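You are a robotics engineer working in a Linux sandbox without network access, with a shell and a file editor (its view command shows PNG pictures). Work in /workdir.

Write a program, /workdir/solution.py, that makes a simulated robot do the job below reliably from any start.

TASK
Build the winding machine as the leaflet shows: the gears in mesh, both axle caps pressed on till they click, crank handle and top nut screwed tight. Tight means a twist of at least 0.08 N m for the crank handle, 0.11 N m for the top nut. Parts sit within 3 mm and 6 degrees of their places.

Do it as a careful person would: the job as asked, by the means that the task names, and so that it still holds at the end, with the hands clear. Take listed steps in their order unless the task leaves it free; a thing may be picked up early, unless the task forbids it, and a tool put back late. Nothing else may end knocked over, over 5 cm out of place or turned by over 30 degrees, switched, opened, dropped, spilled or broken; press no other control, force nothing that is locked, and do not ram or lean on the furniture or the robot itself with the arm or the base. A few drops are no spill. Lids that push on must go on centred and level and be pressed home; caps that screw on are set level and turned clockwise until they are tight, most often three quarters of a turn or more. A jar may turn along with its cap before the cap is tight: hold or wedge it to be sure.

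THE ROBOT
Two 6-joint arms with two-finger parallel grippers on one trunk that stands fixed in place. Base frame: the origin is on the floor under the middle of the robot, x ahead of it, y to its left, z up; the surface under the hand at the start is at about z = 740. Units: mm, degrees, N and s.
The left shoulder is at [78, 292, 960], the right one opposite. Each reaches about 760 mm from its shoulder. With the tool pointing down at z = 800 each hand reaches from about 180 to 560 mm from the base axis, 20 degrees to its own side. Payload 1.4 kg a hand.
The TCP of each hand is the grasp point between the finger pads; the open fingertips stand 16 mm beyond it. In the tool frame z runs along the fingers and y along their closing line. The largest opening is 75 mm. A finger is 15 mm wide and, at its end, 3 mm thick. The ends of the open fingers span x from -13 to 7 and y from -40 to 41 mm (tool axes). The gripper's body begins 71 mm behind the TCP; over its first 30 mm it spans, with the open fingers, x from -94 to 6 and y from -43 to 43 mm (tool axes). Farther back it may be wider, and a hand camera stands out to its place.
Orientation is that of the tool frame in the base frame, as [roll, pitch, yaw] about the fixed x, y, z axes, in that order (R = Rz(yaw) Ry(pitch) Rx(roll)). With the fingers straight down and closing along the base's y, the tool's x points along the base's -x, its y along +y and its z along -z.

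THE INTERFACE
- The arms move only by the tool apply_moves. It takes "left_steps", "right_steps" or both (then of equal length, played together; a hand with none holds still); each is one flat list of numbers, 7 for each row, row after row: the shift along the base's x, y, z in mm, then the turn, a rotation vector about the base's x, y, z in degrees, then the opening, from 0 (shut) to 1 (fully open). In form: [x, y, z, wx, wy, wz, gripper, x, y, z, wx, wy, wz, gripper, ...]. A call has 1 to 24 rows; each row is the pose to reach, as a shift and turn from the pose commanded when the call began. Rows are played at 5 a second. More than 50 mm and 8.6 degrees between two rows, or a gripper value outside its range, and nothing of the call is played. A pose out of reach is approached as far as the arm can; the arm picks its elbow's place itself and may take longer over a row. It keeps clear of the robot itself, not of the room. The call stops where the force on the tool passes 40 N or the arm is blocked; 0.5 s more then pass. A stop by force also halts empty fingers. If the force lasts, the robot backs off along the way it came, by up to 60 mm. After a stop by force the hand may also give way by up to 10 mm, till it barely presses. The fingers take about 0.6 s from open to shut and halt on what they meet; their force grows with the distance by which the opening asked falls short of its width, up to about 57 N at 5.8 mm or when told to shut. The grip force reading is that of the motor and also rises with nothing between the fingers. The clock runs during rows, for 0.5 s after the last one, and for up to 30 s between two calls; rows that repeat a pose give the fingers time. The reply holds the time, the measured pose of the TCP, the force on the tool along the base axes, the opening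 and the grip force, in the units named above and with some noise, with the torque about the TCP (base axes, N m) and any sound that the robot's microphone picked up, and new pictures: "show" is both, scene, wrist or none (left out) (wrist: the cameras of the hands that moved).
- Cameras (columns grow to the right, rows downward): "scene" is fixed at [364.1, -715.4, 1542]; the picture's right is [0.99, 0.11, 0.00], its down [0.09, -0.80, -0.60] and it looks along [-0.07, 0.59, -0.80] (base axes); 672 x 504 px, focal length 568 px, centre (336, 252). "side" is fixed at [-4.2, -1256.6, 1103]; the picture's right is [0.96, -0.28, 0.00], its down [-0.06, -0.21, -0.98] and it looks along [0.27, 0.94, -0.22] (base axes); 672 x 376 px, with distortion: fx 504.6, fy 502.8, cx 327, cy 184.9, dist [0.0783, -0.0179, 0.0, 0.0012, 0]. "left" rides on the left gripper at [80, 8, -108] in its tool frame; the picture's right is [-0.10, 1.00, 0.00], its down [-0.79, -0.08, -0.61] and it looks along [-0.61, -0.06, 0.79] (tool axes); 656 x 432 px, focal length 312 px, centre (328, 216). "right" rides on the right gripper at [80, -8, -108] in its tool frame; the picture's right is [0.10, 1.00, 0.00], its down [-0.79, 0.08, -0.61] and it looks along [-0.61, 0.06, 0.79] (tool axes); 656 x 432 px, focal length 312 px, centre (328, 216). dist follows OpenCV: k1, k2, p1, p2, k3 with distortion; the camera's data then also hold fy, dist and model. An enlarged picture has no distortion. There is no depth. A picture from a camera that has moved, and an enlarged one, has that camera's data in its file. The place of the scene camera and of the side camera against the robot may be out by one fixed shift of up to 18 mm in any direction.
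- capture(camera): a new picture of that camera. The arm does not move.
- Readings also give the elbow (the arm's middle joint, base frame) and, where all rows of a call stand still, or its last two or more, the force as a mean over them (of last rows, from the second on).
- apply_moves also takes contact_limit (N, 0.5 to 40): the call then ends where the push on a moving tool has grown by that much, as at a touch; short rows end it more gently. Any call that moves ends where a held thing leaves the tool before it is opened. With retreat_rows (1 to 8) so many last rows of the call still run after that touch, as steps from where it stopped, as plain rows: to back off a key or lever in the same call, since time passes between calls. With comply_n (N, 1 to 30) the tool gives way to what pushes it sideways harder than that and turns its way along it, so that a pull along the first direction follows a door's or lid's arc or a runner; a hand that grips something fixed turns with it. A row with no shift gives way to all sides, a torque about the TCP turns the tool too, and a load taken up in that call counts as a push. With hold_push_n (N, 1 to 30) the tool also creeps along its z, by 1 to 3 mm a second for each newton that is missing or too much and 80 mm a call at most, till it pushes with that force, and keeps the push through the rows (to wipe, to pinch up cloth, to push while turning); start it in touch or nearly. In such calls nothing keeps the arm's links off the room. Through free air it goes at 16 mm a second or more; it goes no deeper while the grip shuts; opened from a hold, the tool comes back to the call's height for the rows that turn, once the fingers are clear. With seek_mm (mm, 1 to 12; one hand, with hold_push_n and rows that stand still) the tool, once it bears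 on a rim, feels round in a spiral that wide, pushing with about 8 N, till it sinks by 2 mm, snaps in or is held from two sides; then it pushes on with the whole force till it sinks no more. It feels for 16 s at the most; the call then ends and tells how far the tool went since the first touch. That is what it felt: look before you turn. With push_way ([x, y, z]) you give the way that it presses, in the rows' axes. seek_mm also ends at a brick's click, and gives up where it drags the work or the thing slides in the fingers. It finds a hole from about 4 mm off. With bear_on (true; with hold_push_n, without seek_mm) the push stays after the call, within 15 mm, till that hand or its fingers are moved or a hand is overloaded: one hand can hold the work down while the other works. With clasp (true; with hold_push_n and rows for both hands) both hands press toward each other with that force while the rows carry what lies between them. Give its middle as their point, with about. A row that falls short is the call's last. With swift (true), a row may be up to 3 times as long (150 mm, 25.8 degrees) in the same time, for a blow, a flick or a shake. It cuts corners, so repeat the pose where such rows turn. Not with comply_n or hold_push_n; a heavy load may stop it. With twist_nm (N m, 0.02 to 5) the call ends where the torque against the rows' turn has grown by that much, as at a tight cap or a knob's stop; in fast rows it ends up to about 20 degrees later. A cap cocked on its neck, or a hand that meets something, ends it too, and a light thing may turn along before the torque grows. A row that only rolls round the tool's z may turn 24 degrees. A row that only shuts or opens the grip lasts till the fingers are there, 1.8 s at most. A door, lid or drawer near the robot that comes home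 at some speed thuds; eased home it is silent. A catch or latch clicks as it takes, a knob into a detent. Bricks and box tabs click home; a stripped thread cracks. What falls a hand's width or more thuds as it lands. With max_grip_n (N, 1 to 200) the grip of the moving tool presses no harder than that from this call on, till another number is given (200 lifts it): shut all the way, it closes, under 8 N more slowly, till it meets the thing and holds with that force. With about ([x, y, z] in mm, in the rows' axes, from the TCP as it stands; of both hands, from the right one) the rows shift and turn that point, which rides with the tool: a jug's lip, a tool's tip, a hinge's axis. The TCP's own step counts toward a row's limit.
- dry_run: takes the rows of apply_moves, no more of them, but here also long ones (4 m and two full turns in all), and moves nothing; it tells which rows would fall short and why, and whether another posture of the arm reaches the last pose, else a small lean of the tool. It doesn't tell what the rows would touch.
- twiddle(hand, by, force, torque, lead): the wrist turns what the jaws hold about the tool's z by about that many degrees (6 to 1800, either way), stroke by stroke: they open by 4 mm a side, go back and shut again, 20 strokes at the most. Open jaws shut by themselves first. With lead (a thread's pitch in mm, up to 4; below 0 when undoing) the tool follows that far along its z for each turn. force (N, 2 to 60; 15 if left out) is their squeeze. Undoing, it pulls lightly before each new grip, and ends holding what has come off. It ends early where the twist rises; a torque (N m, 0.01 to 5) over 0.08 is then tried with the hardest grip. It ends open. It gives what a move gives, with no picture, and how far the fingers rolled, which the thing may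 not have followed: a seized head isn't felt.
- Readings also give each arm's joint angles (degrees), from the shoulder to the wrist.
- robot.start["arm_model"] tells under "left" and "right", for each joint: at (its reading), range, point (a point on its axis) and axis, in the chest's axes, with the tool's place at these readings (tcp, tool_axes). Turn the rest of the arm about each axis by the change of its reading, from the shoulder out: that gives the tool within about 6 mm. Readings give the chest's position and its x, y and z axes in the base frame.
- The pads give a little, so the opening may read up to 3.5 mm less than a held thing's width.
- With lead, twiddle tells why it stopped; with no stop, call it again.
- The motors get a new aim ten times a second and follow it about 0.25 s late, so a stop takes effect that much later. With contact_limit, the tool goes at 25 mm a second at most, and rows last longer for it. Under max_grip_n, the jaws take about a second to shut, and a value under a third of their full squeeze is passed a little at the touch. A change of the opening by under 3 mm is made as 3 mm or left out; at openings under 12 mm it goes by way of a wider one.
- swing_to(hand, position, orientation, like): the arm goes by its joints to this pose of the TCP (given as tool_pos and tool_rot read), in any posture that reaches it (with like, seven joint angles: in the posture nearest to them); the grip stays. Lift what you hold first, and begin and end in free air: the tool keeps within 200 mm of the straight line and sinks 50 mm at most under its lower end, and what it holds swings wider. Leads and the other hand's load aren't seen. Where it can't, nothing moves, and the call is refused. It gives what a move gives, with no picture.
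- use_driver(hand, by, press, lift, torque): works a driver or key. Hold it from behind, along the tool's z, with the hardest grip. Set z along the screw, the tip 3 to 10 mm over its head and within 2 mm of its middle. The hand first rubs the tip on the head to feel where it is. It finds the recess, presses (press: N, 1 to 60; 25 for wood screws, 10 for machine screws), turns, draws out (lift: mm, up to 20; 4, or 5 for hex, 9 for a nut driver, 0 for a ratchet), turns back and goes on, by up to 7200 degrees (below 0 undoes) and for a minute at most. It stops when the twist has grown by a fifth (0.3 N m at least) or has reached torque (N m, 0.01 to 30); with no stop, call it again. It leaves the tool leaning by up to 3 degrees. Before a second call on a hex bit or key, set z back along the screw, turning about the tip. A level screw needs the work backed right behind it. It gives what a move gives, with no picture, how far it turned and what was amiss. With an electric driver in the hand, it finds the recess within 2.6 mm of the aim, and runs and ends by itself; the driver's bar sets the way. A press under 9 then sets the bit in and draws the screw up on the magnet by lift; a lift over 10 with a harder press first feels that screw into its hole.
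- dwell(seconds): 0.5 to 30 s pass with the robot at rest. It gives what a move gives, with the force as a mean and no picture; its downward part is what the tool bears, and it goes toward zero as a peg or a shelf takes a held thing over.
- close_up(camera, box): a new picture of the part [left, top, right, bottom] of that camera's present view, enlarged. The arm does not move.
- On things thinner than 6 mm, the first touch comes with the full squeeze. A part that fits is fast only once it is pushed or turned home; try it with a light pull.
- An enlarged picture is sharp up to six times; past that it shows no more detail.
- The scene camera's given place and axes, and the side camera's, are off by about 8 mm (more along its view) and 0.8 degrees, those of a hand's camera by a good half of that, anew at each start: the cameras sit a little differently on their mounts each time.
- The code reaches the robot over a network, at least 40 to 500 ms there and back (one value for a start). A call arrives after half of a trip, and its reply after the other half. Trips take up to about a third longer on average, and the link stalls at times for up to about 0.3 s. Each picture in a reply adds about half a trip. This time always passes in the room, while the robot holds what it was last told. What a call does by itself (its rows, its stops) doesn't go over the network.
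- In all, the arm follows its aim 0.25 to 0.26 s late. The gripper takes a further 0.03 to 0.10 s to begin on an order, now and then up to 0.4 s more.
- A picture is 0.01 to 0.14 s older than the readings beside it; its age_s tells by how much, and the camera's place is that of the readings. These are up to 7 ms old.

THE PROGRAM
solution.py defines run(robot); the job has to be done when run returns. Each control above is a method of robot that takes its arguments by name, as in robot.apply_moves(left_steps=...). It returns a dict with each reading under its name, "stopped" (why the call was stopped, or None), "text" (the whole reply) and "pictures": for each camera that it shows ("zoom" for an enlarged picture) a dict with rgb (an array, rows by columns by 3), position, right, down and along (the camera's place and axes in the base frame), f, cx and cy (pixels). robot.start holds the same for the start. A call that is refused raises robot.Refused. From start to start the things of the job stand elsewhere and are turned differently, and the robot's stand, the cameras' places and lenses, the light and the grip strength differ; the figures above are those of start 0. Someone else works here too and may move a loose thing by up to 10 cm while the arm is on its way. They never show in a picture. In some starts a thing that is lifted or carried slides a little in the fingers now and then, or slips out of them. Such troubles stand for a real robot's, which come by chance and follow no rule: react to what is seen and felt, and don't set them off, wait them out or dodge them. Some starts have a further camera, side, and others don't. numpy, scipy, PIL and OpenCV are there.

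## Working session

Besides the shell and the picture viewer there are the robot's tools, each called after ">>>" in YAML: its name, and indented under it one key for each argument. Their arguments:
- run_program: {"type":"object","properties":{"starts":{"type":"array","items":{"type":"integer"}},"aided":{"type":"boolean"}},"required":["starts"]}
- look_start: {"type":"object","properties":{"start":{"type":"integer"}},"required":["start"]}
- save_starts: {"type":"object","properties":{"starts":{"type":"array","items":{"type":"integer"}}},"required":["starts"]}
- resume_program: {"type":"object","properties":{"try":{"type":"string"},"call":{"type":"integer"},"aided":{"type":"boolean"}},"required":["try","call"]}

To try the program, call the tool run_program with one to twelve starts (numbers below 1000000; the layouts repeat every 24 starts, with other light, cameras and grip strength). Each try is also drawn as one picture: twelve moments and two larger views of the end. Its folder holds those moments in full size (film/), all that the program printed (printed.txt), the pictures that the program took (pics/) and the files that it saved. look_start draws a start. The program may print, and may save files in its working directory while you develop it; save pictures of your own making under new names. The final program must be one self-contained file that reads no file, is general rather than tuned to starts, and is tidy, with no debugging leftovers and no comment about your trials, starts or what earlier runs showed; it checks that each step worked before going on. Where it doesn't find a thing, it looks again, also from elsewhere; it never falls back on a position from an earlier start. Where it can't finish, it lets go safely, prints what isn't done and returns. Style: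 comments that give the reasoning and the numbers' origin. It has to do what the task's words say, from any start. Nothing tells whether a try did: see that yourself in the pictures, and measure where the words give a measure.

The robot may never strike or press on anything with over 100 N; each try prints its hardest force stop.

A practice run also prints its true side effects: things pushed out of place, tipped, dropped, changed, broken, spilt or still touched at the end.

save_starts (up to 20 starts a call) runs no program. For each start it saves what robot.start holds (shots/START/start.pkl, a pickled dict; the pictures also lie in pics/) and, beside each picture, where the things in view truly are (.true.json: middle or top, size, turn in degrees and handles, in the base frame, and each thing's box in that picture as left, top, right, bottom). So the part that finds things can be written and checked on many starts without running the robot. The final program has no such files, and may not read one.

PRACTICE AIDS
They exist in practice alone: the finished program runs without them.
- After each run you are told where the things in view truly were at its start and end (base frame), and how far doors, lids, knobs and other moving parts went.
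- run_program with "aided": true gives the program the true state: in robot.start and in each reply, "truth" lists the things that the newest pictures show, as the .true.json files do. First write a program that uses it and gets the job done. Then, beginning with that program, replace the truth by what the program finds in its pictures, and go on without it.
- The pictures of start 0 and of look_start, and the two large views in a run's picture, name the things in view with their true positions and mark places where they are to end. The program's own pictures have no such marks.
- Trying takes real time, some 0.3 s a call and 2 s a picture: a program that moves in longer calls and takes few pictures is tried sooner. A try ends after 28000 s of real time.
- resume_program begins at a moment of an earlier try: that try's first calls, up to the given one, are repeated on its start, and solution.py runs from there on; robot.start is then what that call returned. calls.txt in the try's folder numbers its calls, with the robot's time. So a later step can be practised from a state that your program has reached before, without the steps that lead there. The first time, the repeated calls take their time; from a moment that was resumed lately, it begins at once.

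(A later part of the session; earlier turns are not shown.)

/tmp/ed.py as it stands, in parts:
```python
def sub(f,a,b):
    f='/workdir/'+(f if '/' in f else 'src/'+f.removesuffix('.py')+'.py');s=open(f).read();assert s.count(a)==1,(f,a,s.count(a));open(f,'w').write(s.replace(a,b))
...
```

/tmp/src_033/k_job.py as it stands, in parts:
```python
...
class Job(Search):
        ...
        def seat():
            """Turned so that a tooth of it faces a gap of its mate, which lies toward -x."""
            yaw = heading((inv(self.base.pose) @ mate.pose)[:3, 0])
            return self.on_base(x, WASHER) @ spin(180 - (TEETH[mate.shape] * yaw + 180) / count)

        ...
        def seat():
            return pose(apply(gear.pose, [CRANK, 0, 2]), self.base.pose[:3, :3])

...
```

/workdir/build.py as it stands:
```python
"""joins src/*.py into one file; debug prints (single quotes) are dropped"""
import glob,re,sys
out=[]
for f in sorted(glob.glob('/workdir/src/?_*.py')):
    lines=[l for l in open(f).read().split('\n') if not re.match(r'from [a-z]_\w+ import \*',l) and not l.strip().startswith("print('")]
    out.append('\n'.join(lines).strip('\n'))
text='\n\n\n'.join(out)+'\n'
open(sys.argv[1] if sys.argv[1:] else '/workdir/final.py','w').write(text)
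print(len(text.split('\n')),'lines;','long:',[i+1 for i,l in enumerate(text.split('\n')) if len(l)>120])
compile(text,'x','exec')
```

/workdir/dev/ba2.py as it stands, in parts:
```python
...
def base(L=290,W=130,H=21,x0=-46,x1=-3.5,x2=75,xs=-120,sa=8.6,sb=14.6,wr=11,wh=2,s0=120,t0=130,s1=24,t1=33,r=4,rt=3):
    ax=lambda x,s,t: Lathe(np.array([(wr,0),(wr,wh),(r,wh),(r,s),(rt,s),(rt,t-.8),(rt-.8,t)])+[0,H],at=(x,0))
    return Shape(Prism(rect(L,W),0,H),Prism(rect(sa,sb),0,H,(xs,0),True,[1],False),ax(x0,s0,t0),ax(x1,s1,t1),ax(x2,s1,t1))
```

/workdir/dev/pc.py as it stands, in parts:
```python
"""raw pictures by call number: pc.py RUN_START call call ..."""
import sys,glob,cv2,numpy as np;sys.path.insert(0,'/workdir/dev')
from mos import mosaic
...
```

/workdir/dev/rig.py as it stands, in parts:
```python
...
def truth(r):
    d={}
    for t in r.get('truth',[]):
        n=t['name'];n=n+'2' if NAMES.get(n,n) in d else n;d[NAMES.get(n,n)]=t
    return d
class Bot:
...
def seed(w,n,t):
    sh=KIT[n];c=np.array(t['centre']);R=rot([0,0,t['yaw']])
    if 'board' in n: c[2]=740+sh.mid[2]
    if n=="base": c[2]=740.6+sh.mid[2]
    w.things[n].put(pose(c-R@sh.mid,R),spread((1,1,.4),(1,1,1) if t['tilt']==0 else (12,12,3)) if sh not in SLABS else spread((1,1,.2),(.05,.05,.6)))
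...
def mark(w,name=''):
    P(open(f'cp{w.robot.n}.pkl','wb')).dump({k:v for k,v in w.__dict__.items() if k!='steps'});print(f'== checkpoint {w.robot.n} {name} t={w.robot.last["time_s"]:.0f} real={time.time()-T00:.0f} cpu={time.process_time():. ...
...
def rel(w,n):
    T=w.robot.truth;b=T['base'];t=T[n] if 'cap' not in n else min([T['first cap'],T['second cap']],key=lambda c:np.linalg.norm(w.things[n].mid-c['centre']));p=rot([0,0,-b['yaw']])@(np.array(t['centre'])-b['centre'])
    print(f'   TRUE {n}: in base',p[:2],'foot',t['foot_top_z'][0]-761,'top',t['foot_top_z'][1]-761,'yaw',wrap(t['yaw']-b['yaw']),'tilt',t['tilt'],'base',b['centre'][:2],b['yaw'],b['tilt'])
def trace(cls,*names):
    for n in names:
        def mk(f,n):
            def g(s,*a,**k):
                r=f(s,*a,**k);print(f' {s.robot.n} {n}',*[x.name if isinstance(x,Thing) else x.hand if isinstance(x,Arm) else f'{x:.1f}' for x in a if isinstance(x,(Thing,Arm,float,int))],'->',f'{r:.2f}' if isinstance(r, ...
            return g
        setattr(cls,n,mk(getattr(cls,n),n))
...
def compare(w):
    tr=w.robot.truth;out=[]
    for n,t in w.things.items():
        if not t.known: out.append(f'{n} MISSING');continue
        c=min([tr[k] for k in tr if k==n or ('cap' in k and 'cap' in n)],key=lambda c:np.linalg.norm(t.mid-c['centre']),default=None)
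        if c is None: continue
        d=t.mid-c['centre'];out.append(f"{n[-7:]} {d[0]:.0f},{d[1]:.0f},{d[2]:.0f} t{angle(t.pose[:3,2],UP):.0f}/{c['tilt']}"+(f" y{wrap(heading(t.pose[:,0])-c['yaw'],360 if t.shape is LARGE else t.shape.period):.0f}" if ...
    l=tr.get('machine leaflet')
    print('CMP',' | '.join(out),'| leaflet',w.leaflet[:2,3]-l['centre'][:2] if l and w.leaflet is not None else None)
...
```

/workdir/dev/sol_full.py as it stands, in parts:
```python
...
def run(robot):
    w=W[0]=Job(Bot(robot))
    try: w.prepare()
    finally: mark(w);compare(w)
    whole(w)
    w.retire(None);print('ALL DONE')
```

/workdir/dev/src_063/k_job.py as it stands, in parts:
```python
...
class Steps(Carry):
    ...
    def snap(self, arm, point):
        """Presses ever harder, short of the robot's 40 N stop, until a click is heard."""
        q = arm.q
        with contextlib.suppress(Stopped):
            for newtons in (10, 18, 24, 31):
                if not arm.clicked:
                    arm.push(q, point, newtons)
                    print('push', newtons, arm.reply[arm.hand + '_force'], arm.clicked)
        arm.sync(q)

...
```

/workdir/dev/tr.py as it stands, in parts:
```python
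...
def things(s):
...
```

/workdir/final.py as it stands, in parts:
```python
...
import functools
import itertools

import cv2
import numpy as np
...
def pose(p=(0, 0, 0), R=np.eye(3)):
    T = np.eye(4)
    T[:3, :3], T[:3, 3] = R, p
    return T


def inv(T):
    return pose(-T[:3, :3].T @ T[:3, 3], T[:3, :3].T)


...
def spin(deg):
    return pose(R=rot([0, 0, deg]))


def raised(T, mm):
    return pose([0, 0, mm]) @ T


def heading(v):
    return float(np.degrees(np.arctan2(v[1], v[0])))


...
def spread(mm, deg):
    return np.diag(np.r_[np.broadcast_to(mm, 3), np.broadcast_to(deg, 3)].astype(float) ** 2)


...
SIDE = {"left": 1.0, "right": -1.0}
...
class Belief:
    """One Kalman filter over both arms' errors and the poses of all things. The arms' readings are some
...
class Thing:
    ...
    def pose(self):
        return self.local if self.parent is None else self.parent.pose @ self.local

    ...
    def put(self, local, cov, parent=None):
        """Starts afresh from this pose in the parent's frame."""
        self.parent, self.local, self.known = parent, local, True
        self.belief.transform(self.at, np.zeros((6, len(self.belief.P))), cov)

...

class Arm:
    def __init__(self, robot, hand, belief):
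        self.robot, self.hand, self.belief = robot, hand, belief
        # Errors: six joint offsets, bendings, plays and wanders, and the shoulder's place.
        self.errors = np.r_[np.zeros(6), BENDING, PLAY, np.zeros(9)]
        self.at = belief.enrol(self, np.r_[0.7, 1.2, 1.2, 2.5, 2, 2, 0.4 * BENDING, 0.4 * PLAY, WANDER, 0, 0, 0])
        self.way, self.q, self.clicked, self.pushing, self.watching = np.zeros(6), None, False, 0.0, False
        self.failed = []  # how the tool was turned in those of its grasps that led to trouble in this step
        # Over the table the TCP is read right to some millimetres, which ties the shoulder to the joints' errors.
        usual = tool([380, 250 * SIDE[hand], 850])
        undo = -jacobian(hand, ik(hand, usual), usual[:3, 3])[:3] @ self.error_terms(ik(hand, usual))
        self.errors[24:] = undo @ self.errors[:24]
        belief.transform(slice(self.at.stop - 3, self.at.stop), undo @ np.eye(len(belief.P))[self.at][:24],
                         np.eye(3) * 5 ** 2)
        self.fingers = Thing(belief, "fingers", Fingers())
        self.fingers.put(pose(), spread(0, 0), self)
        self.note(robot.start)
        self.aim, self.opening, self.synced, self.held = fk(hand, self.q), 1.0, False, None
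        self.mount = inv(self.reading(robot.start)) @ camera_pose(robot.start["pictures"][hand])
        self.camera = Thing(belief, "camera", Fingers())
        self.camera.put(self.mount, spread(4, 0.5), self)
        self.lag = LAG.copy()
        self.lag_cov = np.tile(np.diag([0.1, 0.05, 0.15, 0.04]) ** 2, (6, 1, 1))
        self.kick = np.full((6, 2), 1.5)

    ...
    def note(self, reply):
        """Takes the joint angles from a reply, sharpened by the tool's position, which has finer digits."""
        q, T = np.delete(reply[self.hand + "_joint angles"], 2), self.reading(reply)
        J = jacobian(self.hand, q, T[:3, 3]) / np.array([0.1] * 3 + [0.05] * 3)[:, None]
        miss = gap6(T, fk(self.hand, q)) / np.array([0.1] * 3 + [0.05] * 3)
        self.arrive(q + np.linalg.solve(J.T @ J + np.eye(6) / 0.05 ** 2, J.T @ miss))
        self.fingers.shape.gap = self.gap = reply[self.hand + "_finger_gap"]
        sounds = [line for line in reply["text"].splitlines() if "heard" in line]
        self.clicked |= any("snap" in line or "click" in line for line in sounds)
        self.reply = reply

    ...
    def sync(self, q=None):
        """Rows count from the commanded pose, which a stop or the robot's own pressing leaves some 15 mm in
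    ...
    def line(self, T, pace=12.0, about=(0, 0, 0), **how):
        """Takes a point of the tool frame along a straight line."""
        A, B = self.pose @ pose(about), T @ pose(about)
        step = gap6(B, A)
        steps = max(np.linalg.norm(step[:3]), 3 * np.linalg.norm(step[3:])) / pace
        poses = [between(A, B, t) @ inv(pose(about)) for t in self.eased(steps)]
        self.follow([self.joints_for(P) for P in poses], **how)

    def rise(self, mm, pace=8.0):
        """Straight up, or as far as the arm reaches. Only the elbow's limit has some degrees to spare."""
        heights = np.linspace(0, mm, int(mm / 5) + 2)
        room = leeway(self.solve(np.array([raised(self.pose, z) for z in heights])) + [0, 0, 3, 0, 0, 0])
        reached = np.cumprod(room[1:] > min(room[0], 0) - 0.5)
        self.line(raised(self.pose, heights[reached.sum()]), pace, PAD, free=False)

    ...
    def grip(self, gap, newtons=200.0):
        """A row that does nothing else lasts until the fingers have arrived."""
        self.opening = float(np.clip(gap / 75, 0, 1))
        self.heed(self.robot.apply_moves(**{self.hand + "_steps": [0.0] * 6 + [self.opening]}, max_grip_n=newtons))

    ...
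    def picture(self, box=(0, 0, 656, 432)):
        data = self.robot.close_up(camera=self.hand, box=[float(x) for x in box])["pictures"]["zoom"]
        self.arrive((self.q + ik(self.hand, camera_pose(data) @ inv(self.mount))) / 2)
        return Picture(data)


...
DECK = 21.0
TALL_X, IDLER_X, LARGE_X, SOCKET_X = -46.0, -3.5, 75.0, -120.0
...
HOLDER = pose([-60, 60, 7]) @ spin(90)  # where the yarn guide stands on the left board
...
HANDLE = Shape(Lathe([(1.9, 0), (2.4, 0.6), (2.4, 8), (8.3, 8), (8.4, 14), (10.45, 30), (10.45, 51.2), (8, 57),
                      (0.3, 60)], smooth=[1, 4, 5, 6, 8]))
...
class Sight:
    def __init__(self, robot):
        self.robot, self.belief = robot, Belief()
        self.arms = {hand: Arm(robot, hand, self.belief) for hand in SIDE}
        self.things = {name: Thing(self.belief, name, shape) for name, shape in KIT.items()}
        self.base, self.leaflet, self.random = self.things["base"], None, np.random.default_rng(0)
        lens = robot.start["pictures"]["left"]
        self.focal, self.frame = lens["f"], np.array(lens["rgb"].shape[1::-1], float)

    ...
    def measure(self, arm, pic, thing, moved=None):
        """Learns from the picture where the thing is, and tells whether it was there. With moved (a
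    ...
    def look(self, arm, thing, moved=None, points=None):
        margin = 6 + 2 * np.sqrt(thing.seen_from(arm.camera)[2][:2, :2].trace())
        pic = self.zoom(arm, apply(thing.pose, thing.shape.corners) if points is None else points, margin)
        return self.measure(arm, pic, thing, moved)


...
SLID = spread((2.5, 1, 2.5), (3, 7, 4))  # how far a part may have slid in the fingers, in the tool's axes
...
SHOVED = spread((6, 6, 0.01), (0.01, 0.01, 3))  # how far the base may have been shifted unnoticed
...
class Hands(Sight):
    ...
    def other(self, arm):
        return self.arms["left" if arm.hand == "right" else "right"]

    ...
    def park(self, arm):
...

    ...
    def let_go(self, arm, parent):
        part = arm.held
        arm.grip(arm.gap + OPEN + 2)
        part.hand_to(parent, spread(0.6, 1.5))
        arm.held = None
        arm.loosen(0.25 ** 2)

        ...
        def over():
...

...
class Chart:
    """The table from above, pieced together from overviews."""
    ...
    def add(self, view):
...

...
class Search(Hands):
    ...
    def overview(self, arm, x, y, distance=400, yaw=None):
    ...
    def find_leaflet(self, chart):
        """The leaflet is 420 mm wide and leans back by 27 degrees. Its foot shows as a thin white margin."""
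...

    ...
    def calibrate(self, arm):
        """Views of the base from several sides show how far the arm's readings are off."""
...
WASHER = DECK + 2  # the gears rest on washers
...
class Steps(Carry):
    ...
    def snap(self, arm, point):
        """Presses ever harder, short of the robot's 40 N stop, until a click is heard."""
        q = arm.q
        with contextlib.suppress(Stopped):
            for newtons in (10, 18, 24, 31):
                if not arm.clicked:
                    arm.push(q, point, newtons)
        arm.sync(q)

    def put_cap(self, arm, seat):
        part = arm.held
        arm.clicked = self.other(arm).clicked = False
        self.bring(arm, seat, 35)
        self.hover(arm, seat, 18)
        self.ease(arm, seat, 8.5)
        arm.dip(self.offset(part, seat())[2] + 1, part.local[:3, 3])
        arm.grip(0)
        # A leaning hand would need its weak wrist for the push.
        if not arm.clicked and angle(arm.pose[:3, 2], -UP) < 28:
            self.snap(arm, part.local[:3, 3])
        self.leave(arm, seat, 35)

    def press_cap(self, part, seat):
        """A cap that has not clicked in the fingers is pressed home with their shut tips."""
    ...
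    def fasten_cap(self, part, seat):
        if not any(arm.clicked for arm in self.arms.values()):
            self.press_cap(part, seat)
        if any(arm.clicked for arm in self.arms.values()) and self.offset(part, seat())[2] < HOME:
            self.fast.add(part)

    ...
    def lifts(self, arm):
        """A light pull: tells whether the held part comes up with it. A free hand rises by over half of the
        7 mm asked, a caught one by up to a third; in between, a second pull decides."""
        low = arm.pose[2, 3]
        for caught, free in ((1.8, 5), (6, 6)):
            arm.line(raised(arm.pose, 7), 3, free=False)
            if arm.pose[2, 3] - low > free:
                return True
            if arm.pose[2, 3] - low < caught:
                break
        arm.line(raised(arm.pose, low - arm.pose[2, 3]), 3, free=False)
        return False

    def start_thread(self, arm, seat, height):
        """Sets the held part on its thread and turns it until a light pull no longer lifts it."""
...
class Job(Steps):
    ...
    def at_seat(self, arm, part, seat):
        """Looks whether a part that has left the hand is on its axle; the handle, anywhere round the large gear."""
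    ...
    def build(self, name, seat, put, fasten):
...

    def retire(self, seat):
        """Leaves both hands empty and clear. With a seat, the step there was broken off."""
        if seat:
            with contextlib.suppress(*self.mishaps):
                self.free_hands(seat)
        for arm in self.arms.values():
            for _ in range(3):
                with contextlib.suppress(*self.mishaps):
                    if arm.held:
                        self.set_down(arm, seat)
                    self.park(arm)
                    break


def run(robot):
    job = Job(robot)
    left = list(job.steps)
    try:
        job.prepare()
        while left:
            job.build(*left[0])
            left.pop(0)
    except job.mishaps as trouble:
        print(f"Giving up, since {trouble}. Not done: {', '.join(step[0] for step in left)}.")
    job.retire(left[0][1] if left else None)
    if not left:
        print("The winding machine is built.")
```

```bash
cd /workdir; grep -n "clicked\|robot\.\(start\|capture\|close_up\|dwell\|apply\|swing\)\|^import\|^from [a-z]*[ .]" src/*.py | grep -v "from [a-z]_"; PYTHONPATH=/tmp python3 - <<'E'
from ed import *
sub('d_arm.py','''class Arm:
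    def __init__(self, robot, hand, belief):
        self.robot, self.hand, self.belief = robot, hand, belief
''','''class Ear:
    """An axle cap snaps or clicks as it goes home and pops as it comes off; the last such sound counts."""
    clicked = False

    def listen(self, reply):
        heard = " ".join(line for line in reply["text"].splitlines() if "heard" in line)
        for sound in re.findall("snap|click|pop", heard):
            self.clicked = sound != "pop"


class Arm:
    def __init__(self, robot, hand, belief, ear):
        self.robot, self.hand, self.belief, self.ear = robot, hand, belief, ear
''')
sub('d_arm.py','self.way, self.q, self.clicked, self.pushing, self.watching = np.zeros(6), None, False, 0.0, False','self.way, self.q, self.pushing, self.watching = np.zeros(6), None, 0.0, False')
sub('d_arm.py','''        sounds = [line for line in reply["text"].splitlines() if "heard" in line]
        self.clicked |= any("snap" in line or "click" in line for line in sounds)
''','''        self.ear.listen(reply)
''')
sub('d_arm.py','''        data = self.robot.close_up(camera=self.hand, box=[float(x) for x in box])["pictures"]["zoom"]
''','''        reply = self.robot.close_up(camera=self.hand, box=[float(x) for x in box])
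        self.ear.listen(reply)
        data = reply["pictures"]["zoom"]
''')
sub('g_sight.py','''self.robot, self.belief = robot, Belief()
        self.arms = {hand: Arm(robot, hand, self.belief) for hand in SIDE}''','''self.robot, self.belief, self.ear = robot, Belief(), Ear()
        self.arms = {hand: Arm(robot, hand, self.belief, self.ear) for hand in SIDE}''')
sub('k_job.py','''                if not arm.clicked:
''','''                if not self.ear.clicked:
''')
sub('k_job.py',"arm.reply[arm.hand + '_force'], arm.clicked)","arm.reply[arm.hand + '_force'], self.ear.clicked)")
sub('k_job.py','''        part = arm.held
        arm.clicked = self.other(arm).clicked = False
''','''        part, self.ear.clicked = arm.held, False
''')
sub('k_job.py','if not arm.clicked and angle','if not self.ear.clicked and angle')
sub('k_job.py','''        if not any(arm.clicked for arm in self.arms.values()):
            self.press_cap(part, seat)
        if any(arm.clicked for arm in self.arms.values()) and self''','''        if not self.ear.clicked:
            self.press_cap(part, seat)
        if self.ear.clicked and self''')
sub('k_job.py','''            if arm.pose[2, 3] - low > free:
                return True
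            if arm.pose[2, 3] - low < caught:
                break
''','''            # A handle that pops the large gear's cap has caught, and has risen along with that gear.
            if arm.pose[2, 3] - low < caught or (arm.held.shape is HANDLE and not self.ear.clicked):
                break
            if arm.pose[2, 3] - low > free:
                return True
''')
sub('l_run.py','''    def retire(self, seat):''','''    def undone(self):
        """The steps to do over. The crank is a lever that can pop the large gear's cap, the last to have clicked."""
        cap = self.things["second cap"]
        if self.ear.clicked or cap not in self.fast:
            return []
        print("The large gear's cap has popped and is pressed on again.")
        self.fast.remove(cap)
        return [step for step in self.steps if step[0] == cap.name]

    def retire(self, seat):''')
sub('l_run.py','''            left.pop(0)
''','''            left[:1] = job.undone()
''')
sub('a_math.py','import itertools\n','import itertools\nimport re\n')
E
python3 build.py; python3 lint.py final.py | tail -5; diff dev/final_063.py final.py | grep -c '^[<>]'; grep -n "def survey" -A48 src/i_find.py; grep -n "def calibrate" -A16 src/*.py; grep -n "def put\b\|def put(\|def hand_to" -A10 src/c_world.py; sed -n 20,72p src/e_parts.py
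```

```text
src/a_math.py:9:import collections
src/a_math.py:10:import contextlib
src/a_math.py:11:import functools
src/a_math.py:12:import itertools
src/a_math.py:14:import cv2
src/a_math.py:15:import numpy as np
src/a_math.py:16:from scipy.spatial.transform import Rotation
src/d_arm.py:41:        self.way, self.q, self.clicked, self.pushing, self.watching = np.zeros(6), None, False, 0.0, False
src/d_arm.py:51:        self.note(robot.start)
src/d_arm.py:53:        self.mount = inv(self.reading(robot.start)) @ camera_pose(robot.start["pictures"][hand])
src/d_arm.py:74:        self.clicked |= any("snap" in line or "click" in line for line in sounds)
src/d_arm.py:125:            reply = self.robot.apply_moves(**{self.hand + "_steps": rows}, **options)
src/d_arm.py:141:            self.note(self.robot.swing_to(
src/d_arm.py:254:        self.heed(self.robot.apply_moves(**{self.hand + "_steps": [0.0] * 6 + [self.opening]}, max_grip_n=newtons))
src/d_arm.py:278:            self.note(self.robot.apply_moves(**{self.hand + "_steps": ([0.0] * 6 + [self.opening]) * 10},
src/d_arm.py:300:        data = self.robot.close_up(camera=self.hand, box=[float(x) for x in box])["pictures"]["zoom"]
src/g_sight.py:15:        lens = robot.start["pictures"]["left"]
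src/k_job.py:143:                if not arm.clicked:
src/k_job.py:145:                    print('push', newtons, arm.reply[arm.hand + '_force'], arm.clicked)
src/k_job.py:150:        arm.clicked = self.other(arm).clicked = False
src/k_job.py:157:        if not arm.clicked and angle(arm.pose[:3, 2], -UP) < 28:
src/k_job.py:162:        """A cap that has not clicked in the fingers is pressed home with their shut tips."""
src/k_job.py:185:        if not any(arm.clicked for arm in self.arms.values()):
src/k_job.py:187:        if any(arm.clicked for arm in self.arms.values()) and self.offset(part, seat())[2] < HOME:
2768 lines; long: []
unused facing in show_underside
unused top in press_cap
unused globals []
unused methods []
unknown attrs ['chain']
55
282:    def survey(self):
283-        for arm in self.arms.values():
284-            arm.sync()
285-            arm.grip(75)
286-            self.measure(arm, arm.picture(), arm.fingers)
287-        self.find_slab(self.arms["right"], self.base, 420, -20)  # the middle of the table
288-        for arm in self.arms["right"], self.arms["left"]:
289-            self.calibrate(arm)
290-            x, y = self.base.pose[:2, 3]
291-            self.find_slab(arm, self.things[arm.hand + " board"], x + 20, y / 2 + 320 * SIDE[arm.hand])
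292-        self.things["yarn guide"].put(self.things["left board"].pose @ HOLDER, spread((1.5, 1.5, 1), (1, 1, 3)))
293-        self.confirm(self.things["yarn guide"])
294-        # The leaflet stands behind the base and is charted first; the parts lie on and around the boards.
295-        chart, inner = Chart(), (200, -240)
296-        for shifts in [inner], [(-80, 0), (100, 40), inner]:
297-            for arm, (dx, dy) in itertools.product(self.arms.values(), shifts):
298-                board = self.things[arm.hand + " board"].mid
299-                view = self.overview(arm, board[0] + dx, board[1] + dy * SIDE[arm.hand])
300-                if view:
301-                    chart.add(view)
302-                    if self.leaflet is not None:
303-                        self.spot(arm, view)
304-            self.find_leaflet(chart)
305-        for part in self.things.values():
306-            # A part that stays hidden is sought again when its turn comes.
307-            with contextlib.suppress(Trouble):
308-                if not part.known:
309-                    self.find(part)
310-
311-    def nearer(self, y):
312-        return min((a for a in self.arms.values() if not a.held), key=lambda a: -y * SIDE[a.hand])
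313-
314-    def confirm(self, part):
315-        """Forgets where a loose part is, unless a close look shows it there."""
316-        arm, score = self.nearer(part.mid[1]), 0
317-        self.park(self.other(arm))
318-        past = [t for t in self.things.values() if t.known and t is not part]
319-        if self.view(arm, part.mid, 280, -25 * SIDE[arm.hand], 0, past):
320-            part.loosen(NUDGED / 4)
321-            pic = self.zoom(arm, apply(part.pose, part.shape.corners), 12)
322-            score = self.match(arm, pic, part).score
323-        part.known = score > SURE[part.shape] and self.measure(arm, pic, part)
324-        return part.known
325-
326-    def find(self, part):
327-        """Looks for a part all over the table, first where it was last."""
328-        if part.known and self.confirm(part):
329-            return
330-        x, y = self.base.pose[:2, 3]
src/i_find.py:268:    def calibrate(self, arm):
src/i_find.py-269-        """Views of the base from several sides show how far the arm's readings are off."""
src/i_find.py-270-        self.park(self.other(arm))
src/i_find.py-271-        for yaw, lean in ((-30, 5), (10, 20), (-70, 5), (-40, 35)):
src/i_find.py-272-            there = self.view(arm, apply(self.base.pose, [0, 0, 40]), 330, yaw * SIDE[arm.hand], lean)
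src/i_find.py-273-            if there and not self.look(arm, self.base, SHOVED):
src/i_find.py-274-                self.probe.shape = BASE
src/i_find.py-275-                self.probe.put(pose(), spread(0, 0), self.base)
src/i_find.py-276-                self.probe.hand_to(None, spread(0, 0))
src/i_find.py-277-                self.find_slab(arm, self.base, *self.base.pose[:2, 3])
src/i_find.py-278-                # Up to 45 mm and 5 degrees it is not the base that has moved, but the arms that disagree.
src/i_find.py-279-                if np.linalg.norm(gap6(self.base.pose, self.probe.pose) * [1, 1, 1, 9, 9, 9]) < 45:
src/i_find.py-280-                    self.base.equate(self.probe)
src/i_find.py-281-
src/i_find.py-282-    def survey(self):
src/i_find.py-283-        for arm in self.arms.values():
src/i_find.py-284-            arm.sync()
72:    def put(self, local, cov, parent=None):
73-        """Starts afresh from this pose in the parent's frame."""
74-        self.parent, self.local, self.known = parent, local, True
75-        self.belief.transform(self.at, np.zeros((6, len(self.belief.P))), cov)
76-
77:    def hand_to(self, parent, cov):
78-        """From now on it moves with another parent; cov is how far it may shift in the change."""
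79-        T, J = self.pose, self.slopes(self.mid)
80-        if parent is not None:
81-            J = np.kron(np.eye(2), parent.pose[:3, :3].T) @ (J - parent.slopes(self.mid))
82-            T = inv(parent.pose) @ T
83-        self.parent, self.local = parent, T
84-        self.belief.transform(self.at, J, cov)
85-
86-    def equate(self, twin):
87-        """Takes in that another thing's pose, found apart from this one's, is the same."""


DECK = 21.0
TALL_X, IDLER_X, LARGE_X, SOCKET_X = -46.0, -3.5, 75.0, -120.0
CRANK = 38.0  # from the large gear's axis to its brass insert


def axle(x, shoulder, top):
    return Lathe(np.array([(11, 0), (11, 2), (4, 2), (4, shoulder), (3, shoulder), (3, top - 0.8), (2.2, top)])
                 + [0, DECK], at=(x, 0))


BASE = Shape(Prism(rect(290, 130), 0.8, DECK), Prism(rect(8.6, 14.6), 0, DECK, (SOCKET_X, 0), True, [1], False),
             axle(TALL_X, 120, 129.5), axle(IDLER_X, 24, 33.5), axle(LARGE_X, 24, 33.5), period=360)
BOARD = Prism(rect(220, 280), 0, 6, posts=False)
RIGHT_BOARD = Shape(BOARD, Prism(rect(27, 27), 6, 18, (80, -30), rims=[1]), period=360)
LEFT_BOARD = Shape(BOARD, Prism(rect(30, 30), 6, 21, (-60, 60), rims=[1]), period=360)
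HOLDER = pose([-60, 60, 7]) @ spin(90)  # where the yarn guide stands on the left board
SLABS = {BASE: DECK, RIGHT_BOARD: 6.0, LEFT_BOARD: 6.0}  # what parts may rest on, and how thick it is
LARGE = Shape(Prism(teeth(36, 2.8, 2.36), 0, 10, posts=False), hub(14, 10, 22), bore(22),
              Lathe([(5.5, 9), (5.5, 10.1)], at=(CRANK, 0), smooth=[0]), period=10)
IDLER = Shape(Prism(teeth(16, 2.14, 2.35), 0, 10, posts=False), hub(12, 10, 22), bore(22), period=22.5)
SPINDLE = Shape(Prism(teeth(12, 1.93, 2.32), 0, 10, posts=False), hub(13.5, 10, 40.3),
                Prism(rect(17.7, 17.7), 40.3, 67.7), bore(68), period=90)
PLATE = Shape(Lathe([(45, 0.6), (45, 5.5), (19.35, 5.8), (19.35, 15.5)]),
              Prism(rect(18.7, 18.7), 0.6, 15.5, hole=True, posts=False), period=90)
CORE = Shape(Lathe([(18.4, 0.3), (19.7, 1.2), (15.45, 57.9), (13.85, 59.7)], smooth=[0]),
             Lathe([(4.95, 50), (4.95, 59.7)], hole=True, smooth=[0]),
             Prism(rect(20.5, 20.5), 0.3, 1.5, hole=True, rims=[], posts=False),
             Prism(rect(18.35, 18.35), 1.5, 14, hole=True, rims=[0], posts=False))
CAP = Shape(Lathe([(8.5, 0), (9, 1), (9, 11.35), (7.56, 13.4)], smooth=[1, 2]),
            Lathe([(3.2, 0), (3.2, 9)], hole=True, smooth=[1]))
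NUT = Shape(Lathe([(11.15, 0.2), (12.75, 1.85), (12.75, 14.1), (11.7, 16.3)], smooth=[2]),
            Lathe([(3.1, 0.2), (3.1, 12)], hole=True, smooth=[1]))
HANDLE = Shape(Lathe([(1.9, 0), (2.4, 0.6), (2.4, 8), (8.3, 8), (8.4, 14), (10.45, 30), (10.45, 51.2), (8, 57),
                      (0.3, 60)], smooth=[1, 4, 5, 6, 8]))
GUIDE = Shape(Bar(8, 14, 0, 17, 0.5), Bar(14, 17.9, 15, 89, 2), Eyelet(98.2, 8.75, 1.5), period=180)

KIT = {"base": BASE, "right board": RIGHT_BOARD, "left board": LEFT_BOARD, "spindle gear": SPINDLE, "idler gear": IDLER,
       "large gear": LARGE, "first cap": CAP, "second cap": CAP, "yarn plate": PLATE, "winding core": CORE,
       "top nut": NUT, "crank handle": HANDLE, "yarn guide": GUIDE}

# Where the fingers may take a part: how low on its axis their tips go, its width there, and the tool's
# yaws that meet flats (none for a round place).
GRIPS = {LARGE: [(12.3, 28, ())], IDLER: [(12.3, 24, ())], SPINDLE: [(55, 17.7, (0, 90, 180, 270)), (18, 27, ())],
         PLATE: [(7.9, 38.7, ())], CORE: [(40, 33, ()), (24, 35, ())], CAP: [(2.6, 18, ())],
         NUT: [(3, 25.5, ())], HANDLE: [(36, 20.6, ()), (28, 20.6, ())],
         GUIDE: [(70, 14, (90, 270)), (74, 20.5, (0, 180))]}
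# The same for a hand that passes a part on and has to leave its top free, with the height of the pads.
HOLDS = {IDLER: [(2, 53, ())], SPINDLE: [(24, 27, ())], CORE: [(14, 37.5, ())], CAP: [(3.5, 18, ())],
         NUT: [(4, 25.5, ())], HANDLE: [(20, 17.8, ())], GUIDE: [(32, 18, (0, 180)), (32, 14, (90, 270))]}
# Further holds near the ends, good enough to fetch a lying part out of a tight spot.
ENDS = {HANDLE: [(10, 16.7, ()), (48, 20.9, ())], CORE: [(48, 32.4, ())]}
```

```bash
cd /workdir; cp final.py dev/final_065.py; cat > solution.py <<'E'
import sys;sys.path.insert(0,'/workdir/dev')
from rig import *
trace(Carry,'enter','ease','lower','leave')
trace(Steps,'press_cap','lifts')
@guarded
def run(robot):
    print('START TEXT',[l for l in robot.start['text'].splitlines() if 'heard' in l or 'force' in l or 'time' in l])
    bot=Bot(robot,977)
    pics={}
    for c in ('scene','left','right'):
        r=bot.capture(camera=c);pics.update(r['pictures'])
    for k,t in bot.truth.items(): print(k,t['centre'],t['yaw'],t['tilt'],t.get('foot_top_z'))
    bot.start=dict(robot.start,pictures=pics)
    w=Job(bot);T=bot.truth;th=w.things
    print('clicked',w.ear.clicked)
    for n in ('base','right board','left board'):
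        if n in T: seed(w,n,T[n])
    by=T['base']['yaw'];small=spread(0.3,(0.3,0.3,2))
    def on(n,x,z,yaw=0): th[n].put(pose([x,0,z])@spin(yaw),small,w.base)
    rely=lambda n: T[n]['yaw']-by if n in T else 0
    hc=np.array(T['crank handle']['centre'],float);gc=np.array(T['large gear']['centre'],float)
    on('spindle gear',TALL_X,WASHER,rely('spindle gear'));on('idler gear',IDLER_X,WASHER,rely('idler gear'))
    on('large gear',LARGE_X,WASHER,heading(hc-gc)-by);on('first cap',IDLER_X,DECK+24.5);on('second cap',LARGE_X,DECK+24.5)
    on('yarn plate',TALL_X,WASHER+40.3,rely('yarn plate'));on('winding core',TALL_X,WASHER+56.3);on('top nut',TALL_X,DECK+118)
    if 'left board' in T: th['yarn guide'].put(th['left board'].pose@HOLDER,spread((1.5,1.5,1),(1,1,3)))
    w.fast|={th['first cap'],th['second cap'],th['top nut']};w.origin=w.base.mid
    if 'machine leaflet' in T: print('leaflet',T['machine leaflet'])
    L,R=w.arms['left'],w.arms['right'];part=th['crank handle'];seat=w.steps[8][1]
    L.opening=0.0;L.sync();R.sync()
    part.put(inv(L.pose)@pose(hc-HANDLE.mid),spread(5,4),L);L.held=part
    w.carrier=th['large gear']
    # the rest of lifts() and of start_thread()
    up=gc[2]-775;print('gear up by',up)
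    L.line(raised(L.pose,-max(up,0)-1),3,free=False)
    print('part',w.look(L,part,9*SLID),'base',w.look(L,w.base,SHOVED))
    w.let_go(L,w.base);L.rise(45)
    part.put(inv(w.base.pose)@raised(seat(),4),spread((2.5,2.5,1.5),(1,1,4)),w.base)
    w.carrier=None
    for a in (R,L):
        w.park(a);a.grip(75);w.measure(a,a.picture(),a.fingers)
    for a in (R,L): w.calibrate(a)
    for k,t in bot.truth.items(): print(k,t['centre'],t['yaw'],t['tilt'],t.get('foot_top_z'))
    print('at seat',w.at_seat(L,part,seat));mark(w)
    left=list(w.steps[8:9])
    while left:
        print('=====',left[0][0]);w.build(*left[0])
        for n in (left[0][0],'second cap','large gear'): rel(w,n)
        left[:1]=w.undone();mark(w)
    w.retire(None);print('ALL DONE',w.ear.clicked)
E
python3 -c "
import ast;ast.parse(open('/workdir/solution.py').read())
import sys;sys.path.insert(0,'/workdir/dev')
import rig;print(rig.Ear,rig.WASHER,rig.HANDLE.mid)"; sed -n 36,60p src/c_world.py; grep -n "leaflet" src/f_plan.py src/h_hands.py | head
```

```text
<class 'd_arm.Ear'> 23.0 [ 0.   0.  28.5]

def carried(turn, lever):
    """How a nudge in axes turned by turn, about a pivot at -lever from a point, moves that point."""
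    J = np.kron(np.eye(2), turn)
    J[:3, 3:] = np.radians(np.cross(turn.T, lever)).T
    return J


class Thing:
    """A rigid thing that rests on the table (no parent), on another thing, or in a hand."""

    def __init__(self, belief, name, shape):
        self.belief, self.name, self.shape = belief, name, shape
        self.parent, self.local, self.known = None, pose(), False
        self.at = belief and belief.enrol(self, np.zeros(6))

    @property
    def pose(self):
        return self.local if self.parent is None else self.parent.pose @ self.local

    @property
    def mid(self):
        return apply(self.pose, self.shape.mid)

    def correct(self, step):
src/f_plan.py:40:    def __init__(self, things, leaflet, skip=()):
src/f_plan.py:46:        self.leaflet = leaflet
src/f_plan.py:55:        """How far each pose keeps the hand over table, boards and base, and off the leaflet and the robot."""
src/f_plan.py:61:        if self.leaflet is not None:
src/f_plan.py:62:            P = apply(inv(self.leaflet), P)
```

```bash
cd /workdir; python3 - <<'E'
s=open('solution.py').read()
s=s.replace("""    for a in (R,L): w.calibrate(a)
""","""    for a in (R,L): w.calibrate(a)
    chart=Chart()
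    for a in (L,R):
        b=th[a.hand+' board'].mid;v=w.overview(a,b[0]+200,b[1]-240*SIDE[a.hand])
        if v: chart.add(v)
    w.find_leaflet(chart);print('leaflet',w.leaflet)
""")
open('solution.py','w').write(s)
E
cp solution.py dev/sol_pop.py
```

```text
(no output)
```

>>> resume_program:
  try: "063_start154"
  call: 977
  aided: true

```text
start 154: the program ran to its end; ended at 2392 s after 252 calls; force stops 0; side effects: none; picture: runs/064_start154/film.png
truly, at the start (base frame, mm): machine base middle [523.0, -115.0, 816.0], turned -178.0 degrees; large gear middle [577.0, -271.0, 757.0], turned 91.0 degrees; idler gear middle [423.0, -453.0, 756.0], turned -78.0 degrees; spindle gear middle [455.0, -293.0, 780.0], turned -153.0 degrees; yarn plate middle [717.0, 207.0, 754.0], turned -165.0 degrees; winding core middle [533.0, 343.0, 776.0], turned -126.0 degrees; yarn guide middle [644.0, 294.0, 801.0], turned -2.0 degrees; axle cap middle [432.0, -351.0, 753.0], turned 162.0 degrees; axle cap middle [496.0, -504.0, 750.0], turned 28.0 degrees; crank handle middle [678.0, -468.0, 755.0], turned -70.0 degrees; top nut middle [488.0, 120.0, 752.0], turned -1.0 degrees; machine parts board middle [582.0, 236.0, 751.0], turned -92.0 degrees; gear board middle [566.0, -385.0, 749.0], turned -90.0 degrees
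truly, at the end (base frame, mm): machine base middle [519.0, -117.0, 816.0], turned -179.0 degrees; large gear middle [444.0, -118.0, 775.0], turned 28.0 degrees; idler gear middle [522.0, -118.0, 775.0], turned 152.0 degrees; spindle gear middle [565.0, -117.0, 798.0], turned -92.0 degrees; yarn plate middle [565.0, -117.0, 812.0], turned -90.0 degrees; winding core middle [565.0, -117.0, 850.0], turned -90.0 degrees; yarn guide middle [644.0, 294.0, 801.0], turned -2.0 degrees; axle cap middle [522.0, -117.0, 794.0], turned 134.0 degrees; axle cap middle [444.0, -118.0, 794.0], turned 145.0 degrees; crank handle middle [478.0, -101.0, 796.0], turned -56.0 degrees; top nut middle [565.0, -117.0, 890.0], turned -48.0 degrees; gear board middle [566.0, -385.0, 749.0], turned -90.0 degrees; machine parts board middle [582.0, 236.0, 751.0], turned -92.0 degrees
truly, parts that move: light switch rocker turns from -7 (shut) to 7 (open) degrees: 7 at the start, 7 to 7 on the way, 7 at the end
```

```bash
cd /workdir; cp dev/final_065.py solution.py; grep -v "^   [0-9]* [lr] " runs/064_start154/log.txt | cut -c1-200 | grep -v "^wind" | head -90; grep "^wind" runs/064_start154/log.txt | tail -12
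```

```text
START TEXT ['time_s: 1889.0', 'left_force: [3.7, -4.8, 0.4]', 'left_grasp_force: 41.3', 'right_force: [0.0, -0.4, 0.2]', 'right_grasp_force: 0.1']
base [519.0, -117.0, 816.0] -179.0 0 [740.0, 891.0]
large gear [444.0, -118.0, 784.0] 124.0 1 [772.0, 796.0]
idler gear [522.0, -118.0, 775.0] -67.0 0 [764.0, 786.0]
spindle gear [565.0, -117.0, 798.0] -160.0 0 [764.0, 832.0]
yarn plate [565.0, -117.0, 812.0] -161.0 0 [804.0, 820.0]
yarn guide [644.0, 294.0, 801.0] -2.0 0 [747.0, 856.0]
first cap [522.0, -117.0, 794.0] 134.0 0 [787.0, 801.0]
second cap [444.0, -118.0, 802.0] 148.0 1 [795.0, 809.0]
crank handle [422.0, -86.0, 808.0] 3.0 1 [778.0, 839.0]
top nut [565.0, -117.0, 890.0] -48.0 0 [881.0, 898.0]
right board [566.0, -385.0, 749.0] -90.0 0 [740.0, 758.0]
left board [582.0, 236.0, 751.0] -92.0 0 [740.0, 762.0]
machine leaflet [832.0, -127.0, 873.0] -89.0 0 [740.0, 1005.0]
clicked False
leaflet {'name': 'machine leaflet', 'centre': [832.0, -127.0, 873.0], 'size': [420.0, 193.0, 265.0], 'yaw': -89.0, 'tilt': 0, 'foot_top_z': [740.0, 1005.0]}
gear up by 9.0
part True base True
rect base 0.6416475 [ 504. -120.] 0.0
flips [(0.23, -0.04), (0.73, 0.9)]
leaflet [[   0.89   -0.05    0.45  724.01]
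 [   0.05    1.      0.02 -132.42]
 [  -0.45    0.      0.89  740.  ]
 [   0.      0.      0.      1.  ]]
base [519.0, -117.0, 816.0] -179.0 0 [740.0, 891.0]
large gear [444.0, -118.0, 775.0] 124.0 0 [764.0, 786.0]
idler gear [522.0, -118.0, 775.0] -67.0 0 [764.0, 786.0]
spindle gear [565.0, -117.0, 798.0] -161.0 0 [764.0, 832.0]
yarn plate [565.0, -117.0, 812.0] -161.0 0 [804.0, 820.0]
yarn guide [644.0, 294.0, 801.0] -2.0 0 [747.0, 856.0]
first cap [522.0, -117.0, 794.0] 134.0 0 [787.0, 801.0]
second cap [444.0, -118.0, 795.0] 148.0 0 [788.0, 802.0]
crank handle [423.0, -87.0, 800.0] 3.0 0 [770.0, 830.0]
top nut [565.0, -117.0, 890.0] -48.0 0 [881.0, 898.0]
right board [566.0, -385.0, 749.0] -90.0 0 [740.0, 758.0]
left board [582.0, 236.0, 751.0] -92.0 0 [740.0, 762.0]
machine leaflet [832.0, -127.0, 873.0] -89.0 0 [740.0, 1005.0]
at seat True
== checkpoint 1024  t=1985 real=3230 cpu=24
===== crank handle
stroke right 160 0.00011459665254114654
stroke right 160 0.00011459665254114654
stroke right 160 0.00011459665254114654
stroke right 160 15.000000000427692
stroke right 160 15.000000000427692
   TRUE crank handle: in base [ 40.71 -16.71] foot 5.0 top 65.0 yaw 123.0 tilt 0 base [519.0, -117.0] -179.0 0
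   TRUE second cap: in base [75.01 -0.31] foot 27.0 top 41.0 yaw -36.0 tilt 0 base [519.0, -117.0] -179.0 0
   TRUE large gear: in base [75.01 -0.31] foot 3.0 top 25.0 yaw -153.0 tilt 0 base [519.0, -117.0] -179.0 0
The large gear's cap has popped and is pressed on again.
== checkpoint 1211  t=2354 real=4333 cpu=50
===== second cap
push 10 [-0.1, -0.6, 15.3] False
push 18 [0.1, -0.5, 23.8] False
   ## 1223 heard: snap
push 24 [-2.0, 0.2, 28.8] True
 1228 press_cap second cap -> 
   TRUE second cap: in base [75.01 -0.31] foot 26.0 top 40.0 yaw -36.0 tilt 0 base [519.0, -117.0] -179.0 0
   TRUE second cap: in base [75.01 -0.31] foot 26.0 top 40.0 yaw -36.0 tilt 0 base [519.0, -117.0] -179.0 0
   TRUE large gear: in base [75.01 -0.31] foot 3.0 top 25.0 yaw -153.0 tilt 0 base [519.0, -117.0] -179.0 0
== checkpoint 1228  t=2387 real=4390 cpu=52
ALL DONE True
wind 1420 0.010 1.8 False 0.05
wind 1440 0.018 1.5 False 0.14
wind 1460 0.050 6.8 False 0.17
wind 1470 0.058 8.0 False 0.18
wind 1480 0.069 9.3 False 0.18
wind 1490 0.073 10.4 False 0.21
wind 1500 0.070 10.9 False 0.15
wind 1510 0.085 12.5 False 0.24
wind 1520 0.099 15.0 True 0.39
wind 1530 0.047 4.3 False 0.16
wind 1540 0.085 8.6 False 0.15
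wind 1550 0.120 12.4 True 0.25
```

```bash
cd /workdir; python3 build.py; cmp final.py solution.py && echo "solution = final"; rm -rf dev/src_065; cp -r src dev/src_065; python3 - <<'E'
import json,cv2,numpy as np
d='/workdir/runs/063_start154/pics/'
for n in (1007,1011,1023,1027,1037,1061,1083,1101):
    im=cv2.imread(d+f'{n}_zoom.png').astype(float);j=json.load(open(d+f'{n}_zoom.json'))
    b,g,r=im[...,0],im[...,1],im[...,2]
    m=((r>2.6*g)&(r>45)).astype(np.uint8)
    k,lab,st,c=cv2.connectedComponentsWithStats(m);i=1+np.argmax(st[1:,4])
    x,y,w,h,a=st[i];dist=j['f']*18/w
    print(n,'f',j['f'],'cap top (mm at 265 mm range): %.2f'%((y+h-j['cy'])/j['f']*265),'x %.2f'%((x+w/2-j['cx'])/j['f']*265),'visible height %.2f'%(h/j['f']*265),'width %.2f'%(w/j['f']*265))
E
```

```text
2768 lines; long: []
solution = final
1007 f 915.3 cap top (mm at 265 mm range): -74.38 x -32.63 visible height 15.63 width 16.50
1011 f 953.3 cap top (mm at 265 mm range): -74.75 x -32.50 visible height 15.29 width 16.68
1023 f 974.7 cap top (mm at 265 mm range): -75.28 x -32.05 visible height 15.77 width 16.31
1027 f 973.8 cap top (mm at 265 mm range): -75.19 x -31.84 visible height 15.78 width 16.87
1037 f 985.4 cap top (mm at 265 mm range): -75.57 x -31.57 visible height 15.33 width 16.40
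1061 f 994.1 cap top (mm at 265 mm range): -75.92 x -31.54 visible height 15.99 width 16.79
1083 f 990.4 cap top (mm at 265 mm range): -76.34 x -31.25 visible height 15.79 width 16.59
1101 f 989.7 cap top (mm at 265 mm range): -76.44 x -31.25 visible height 15.80 width 16.60
```

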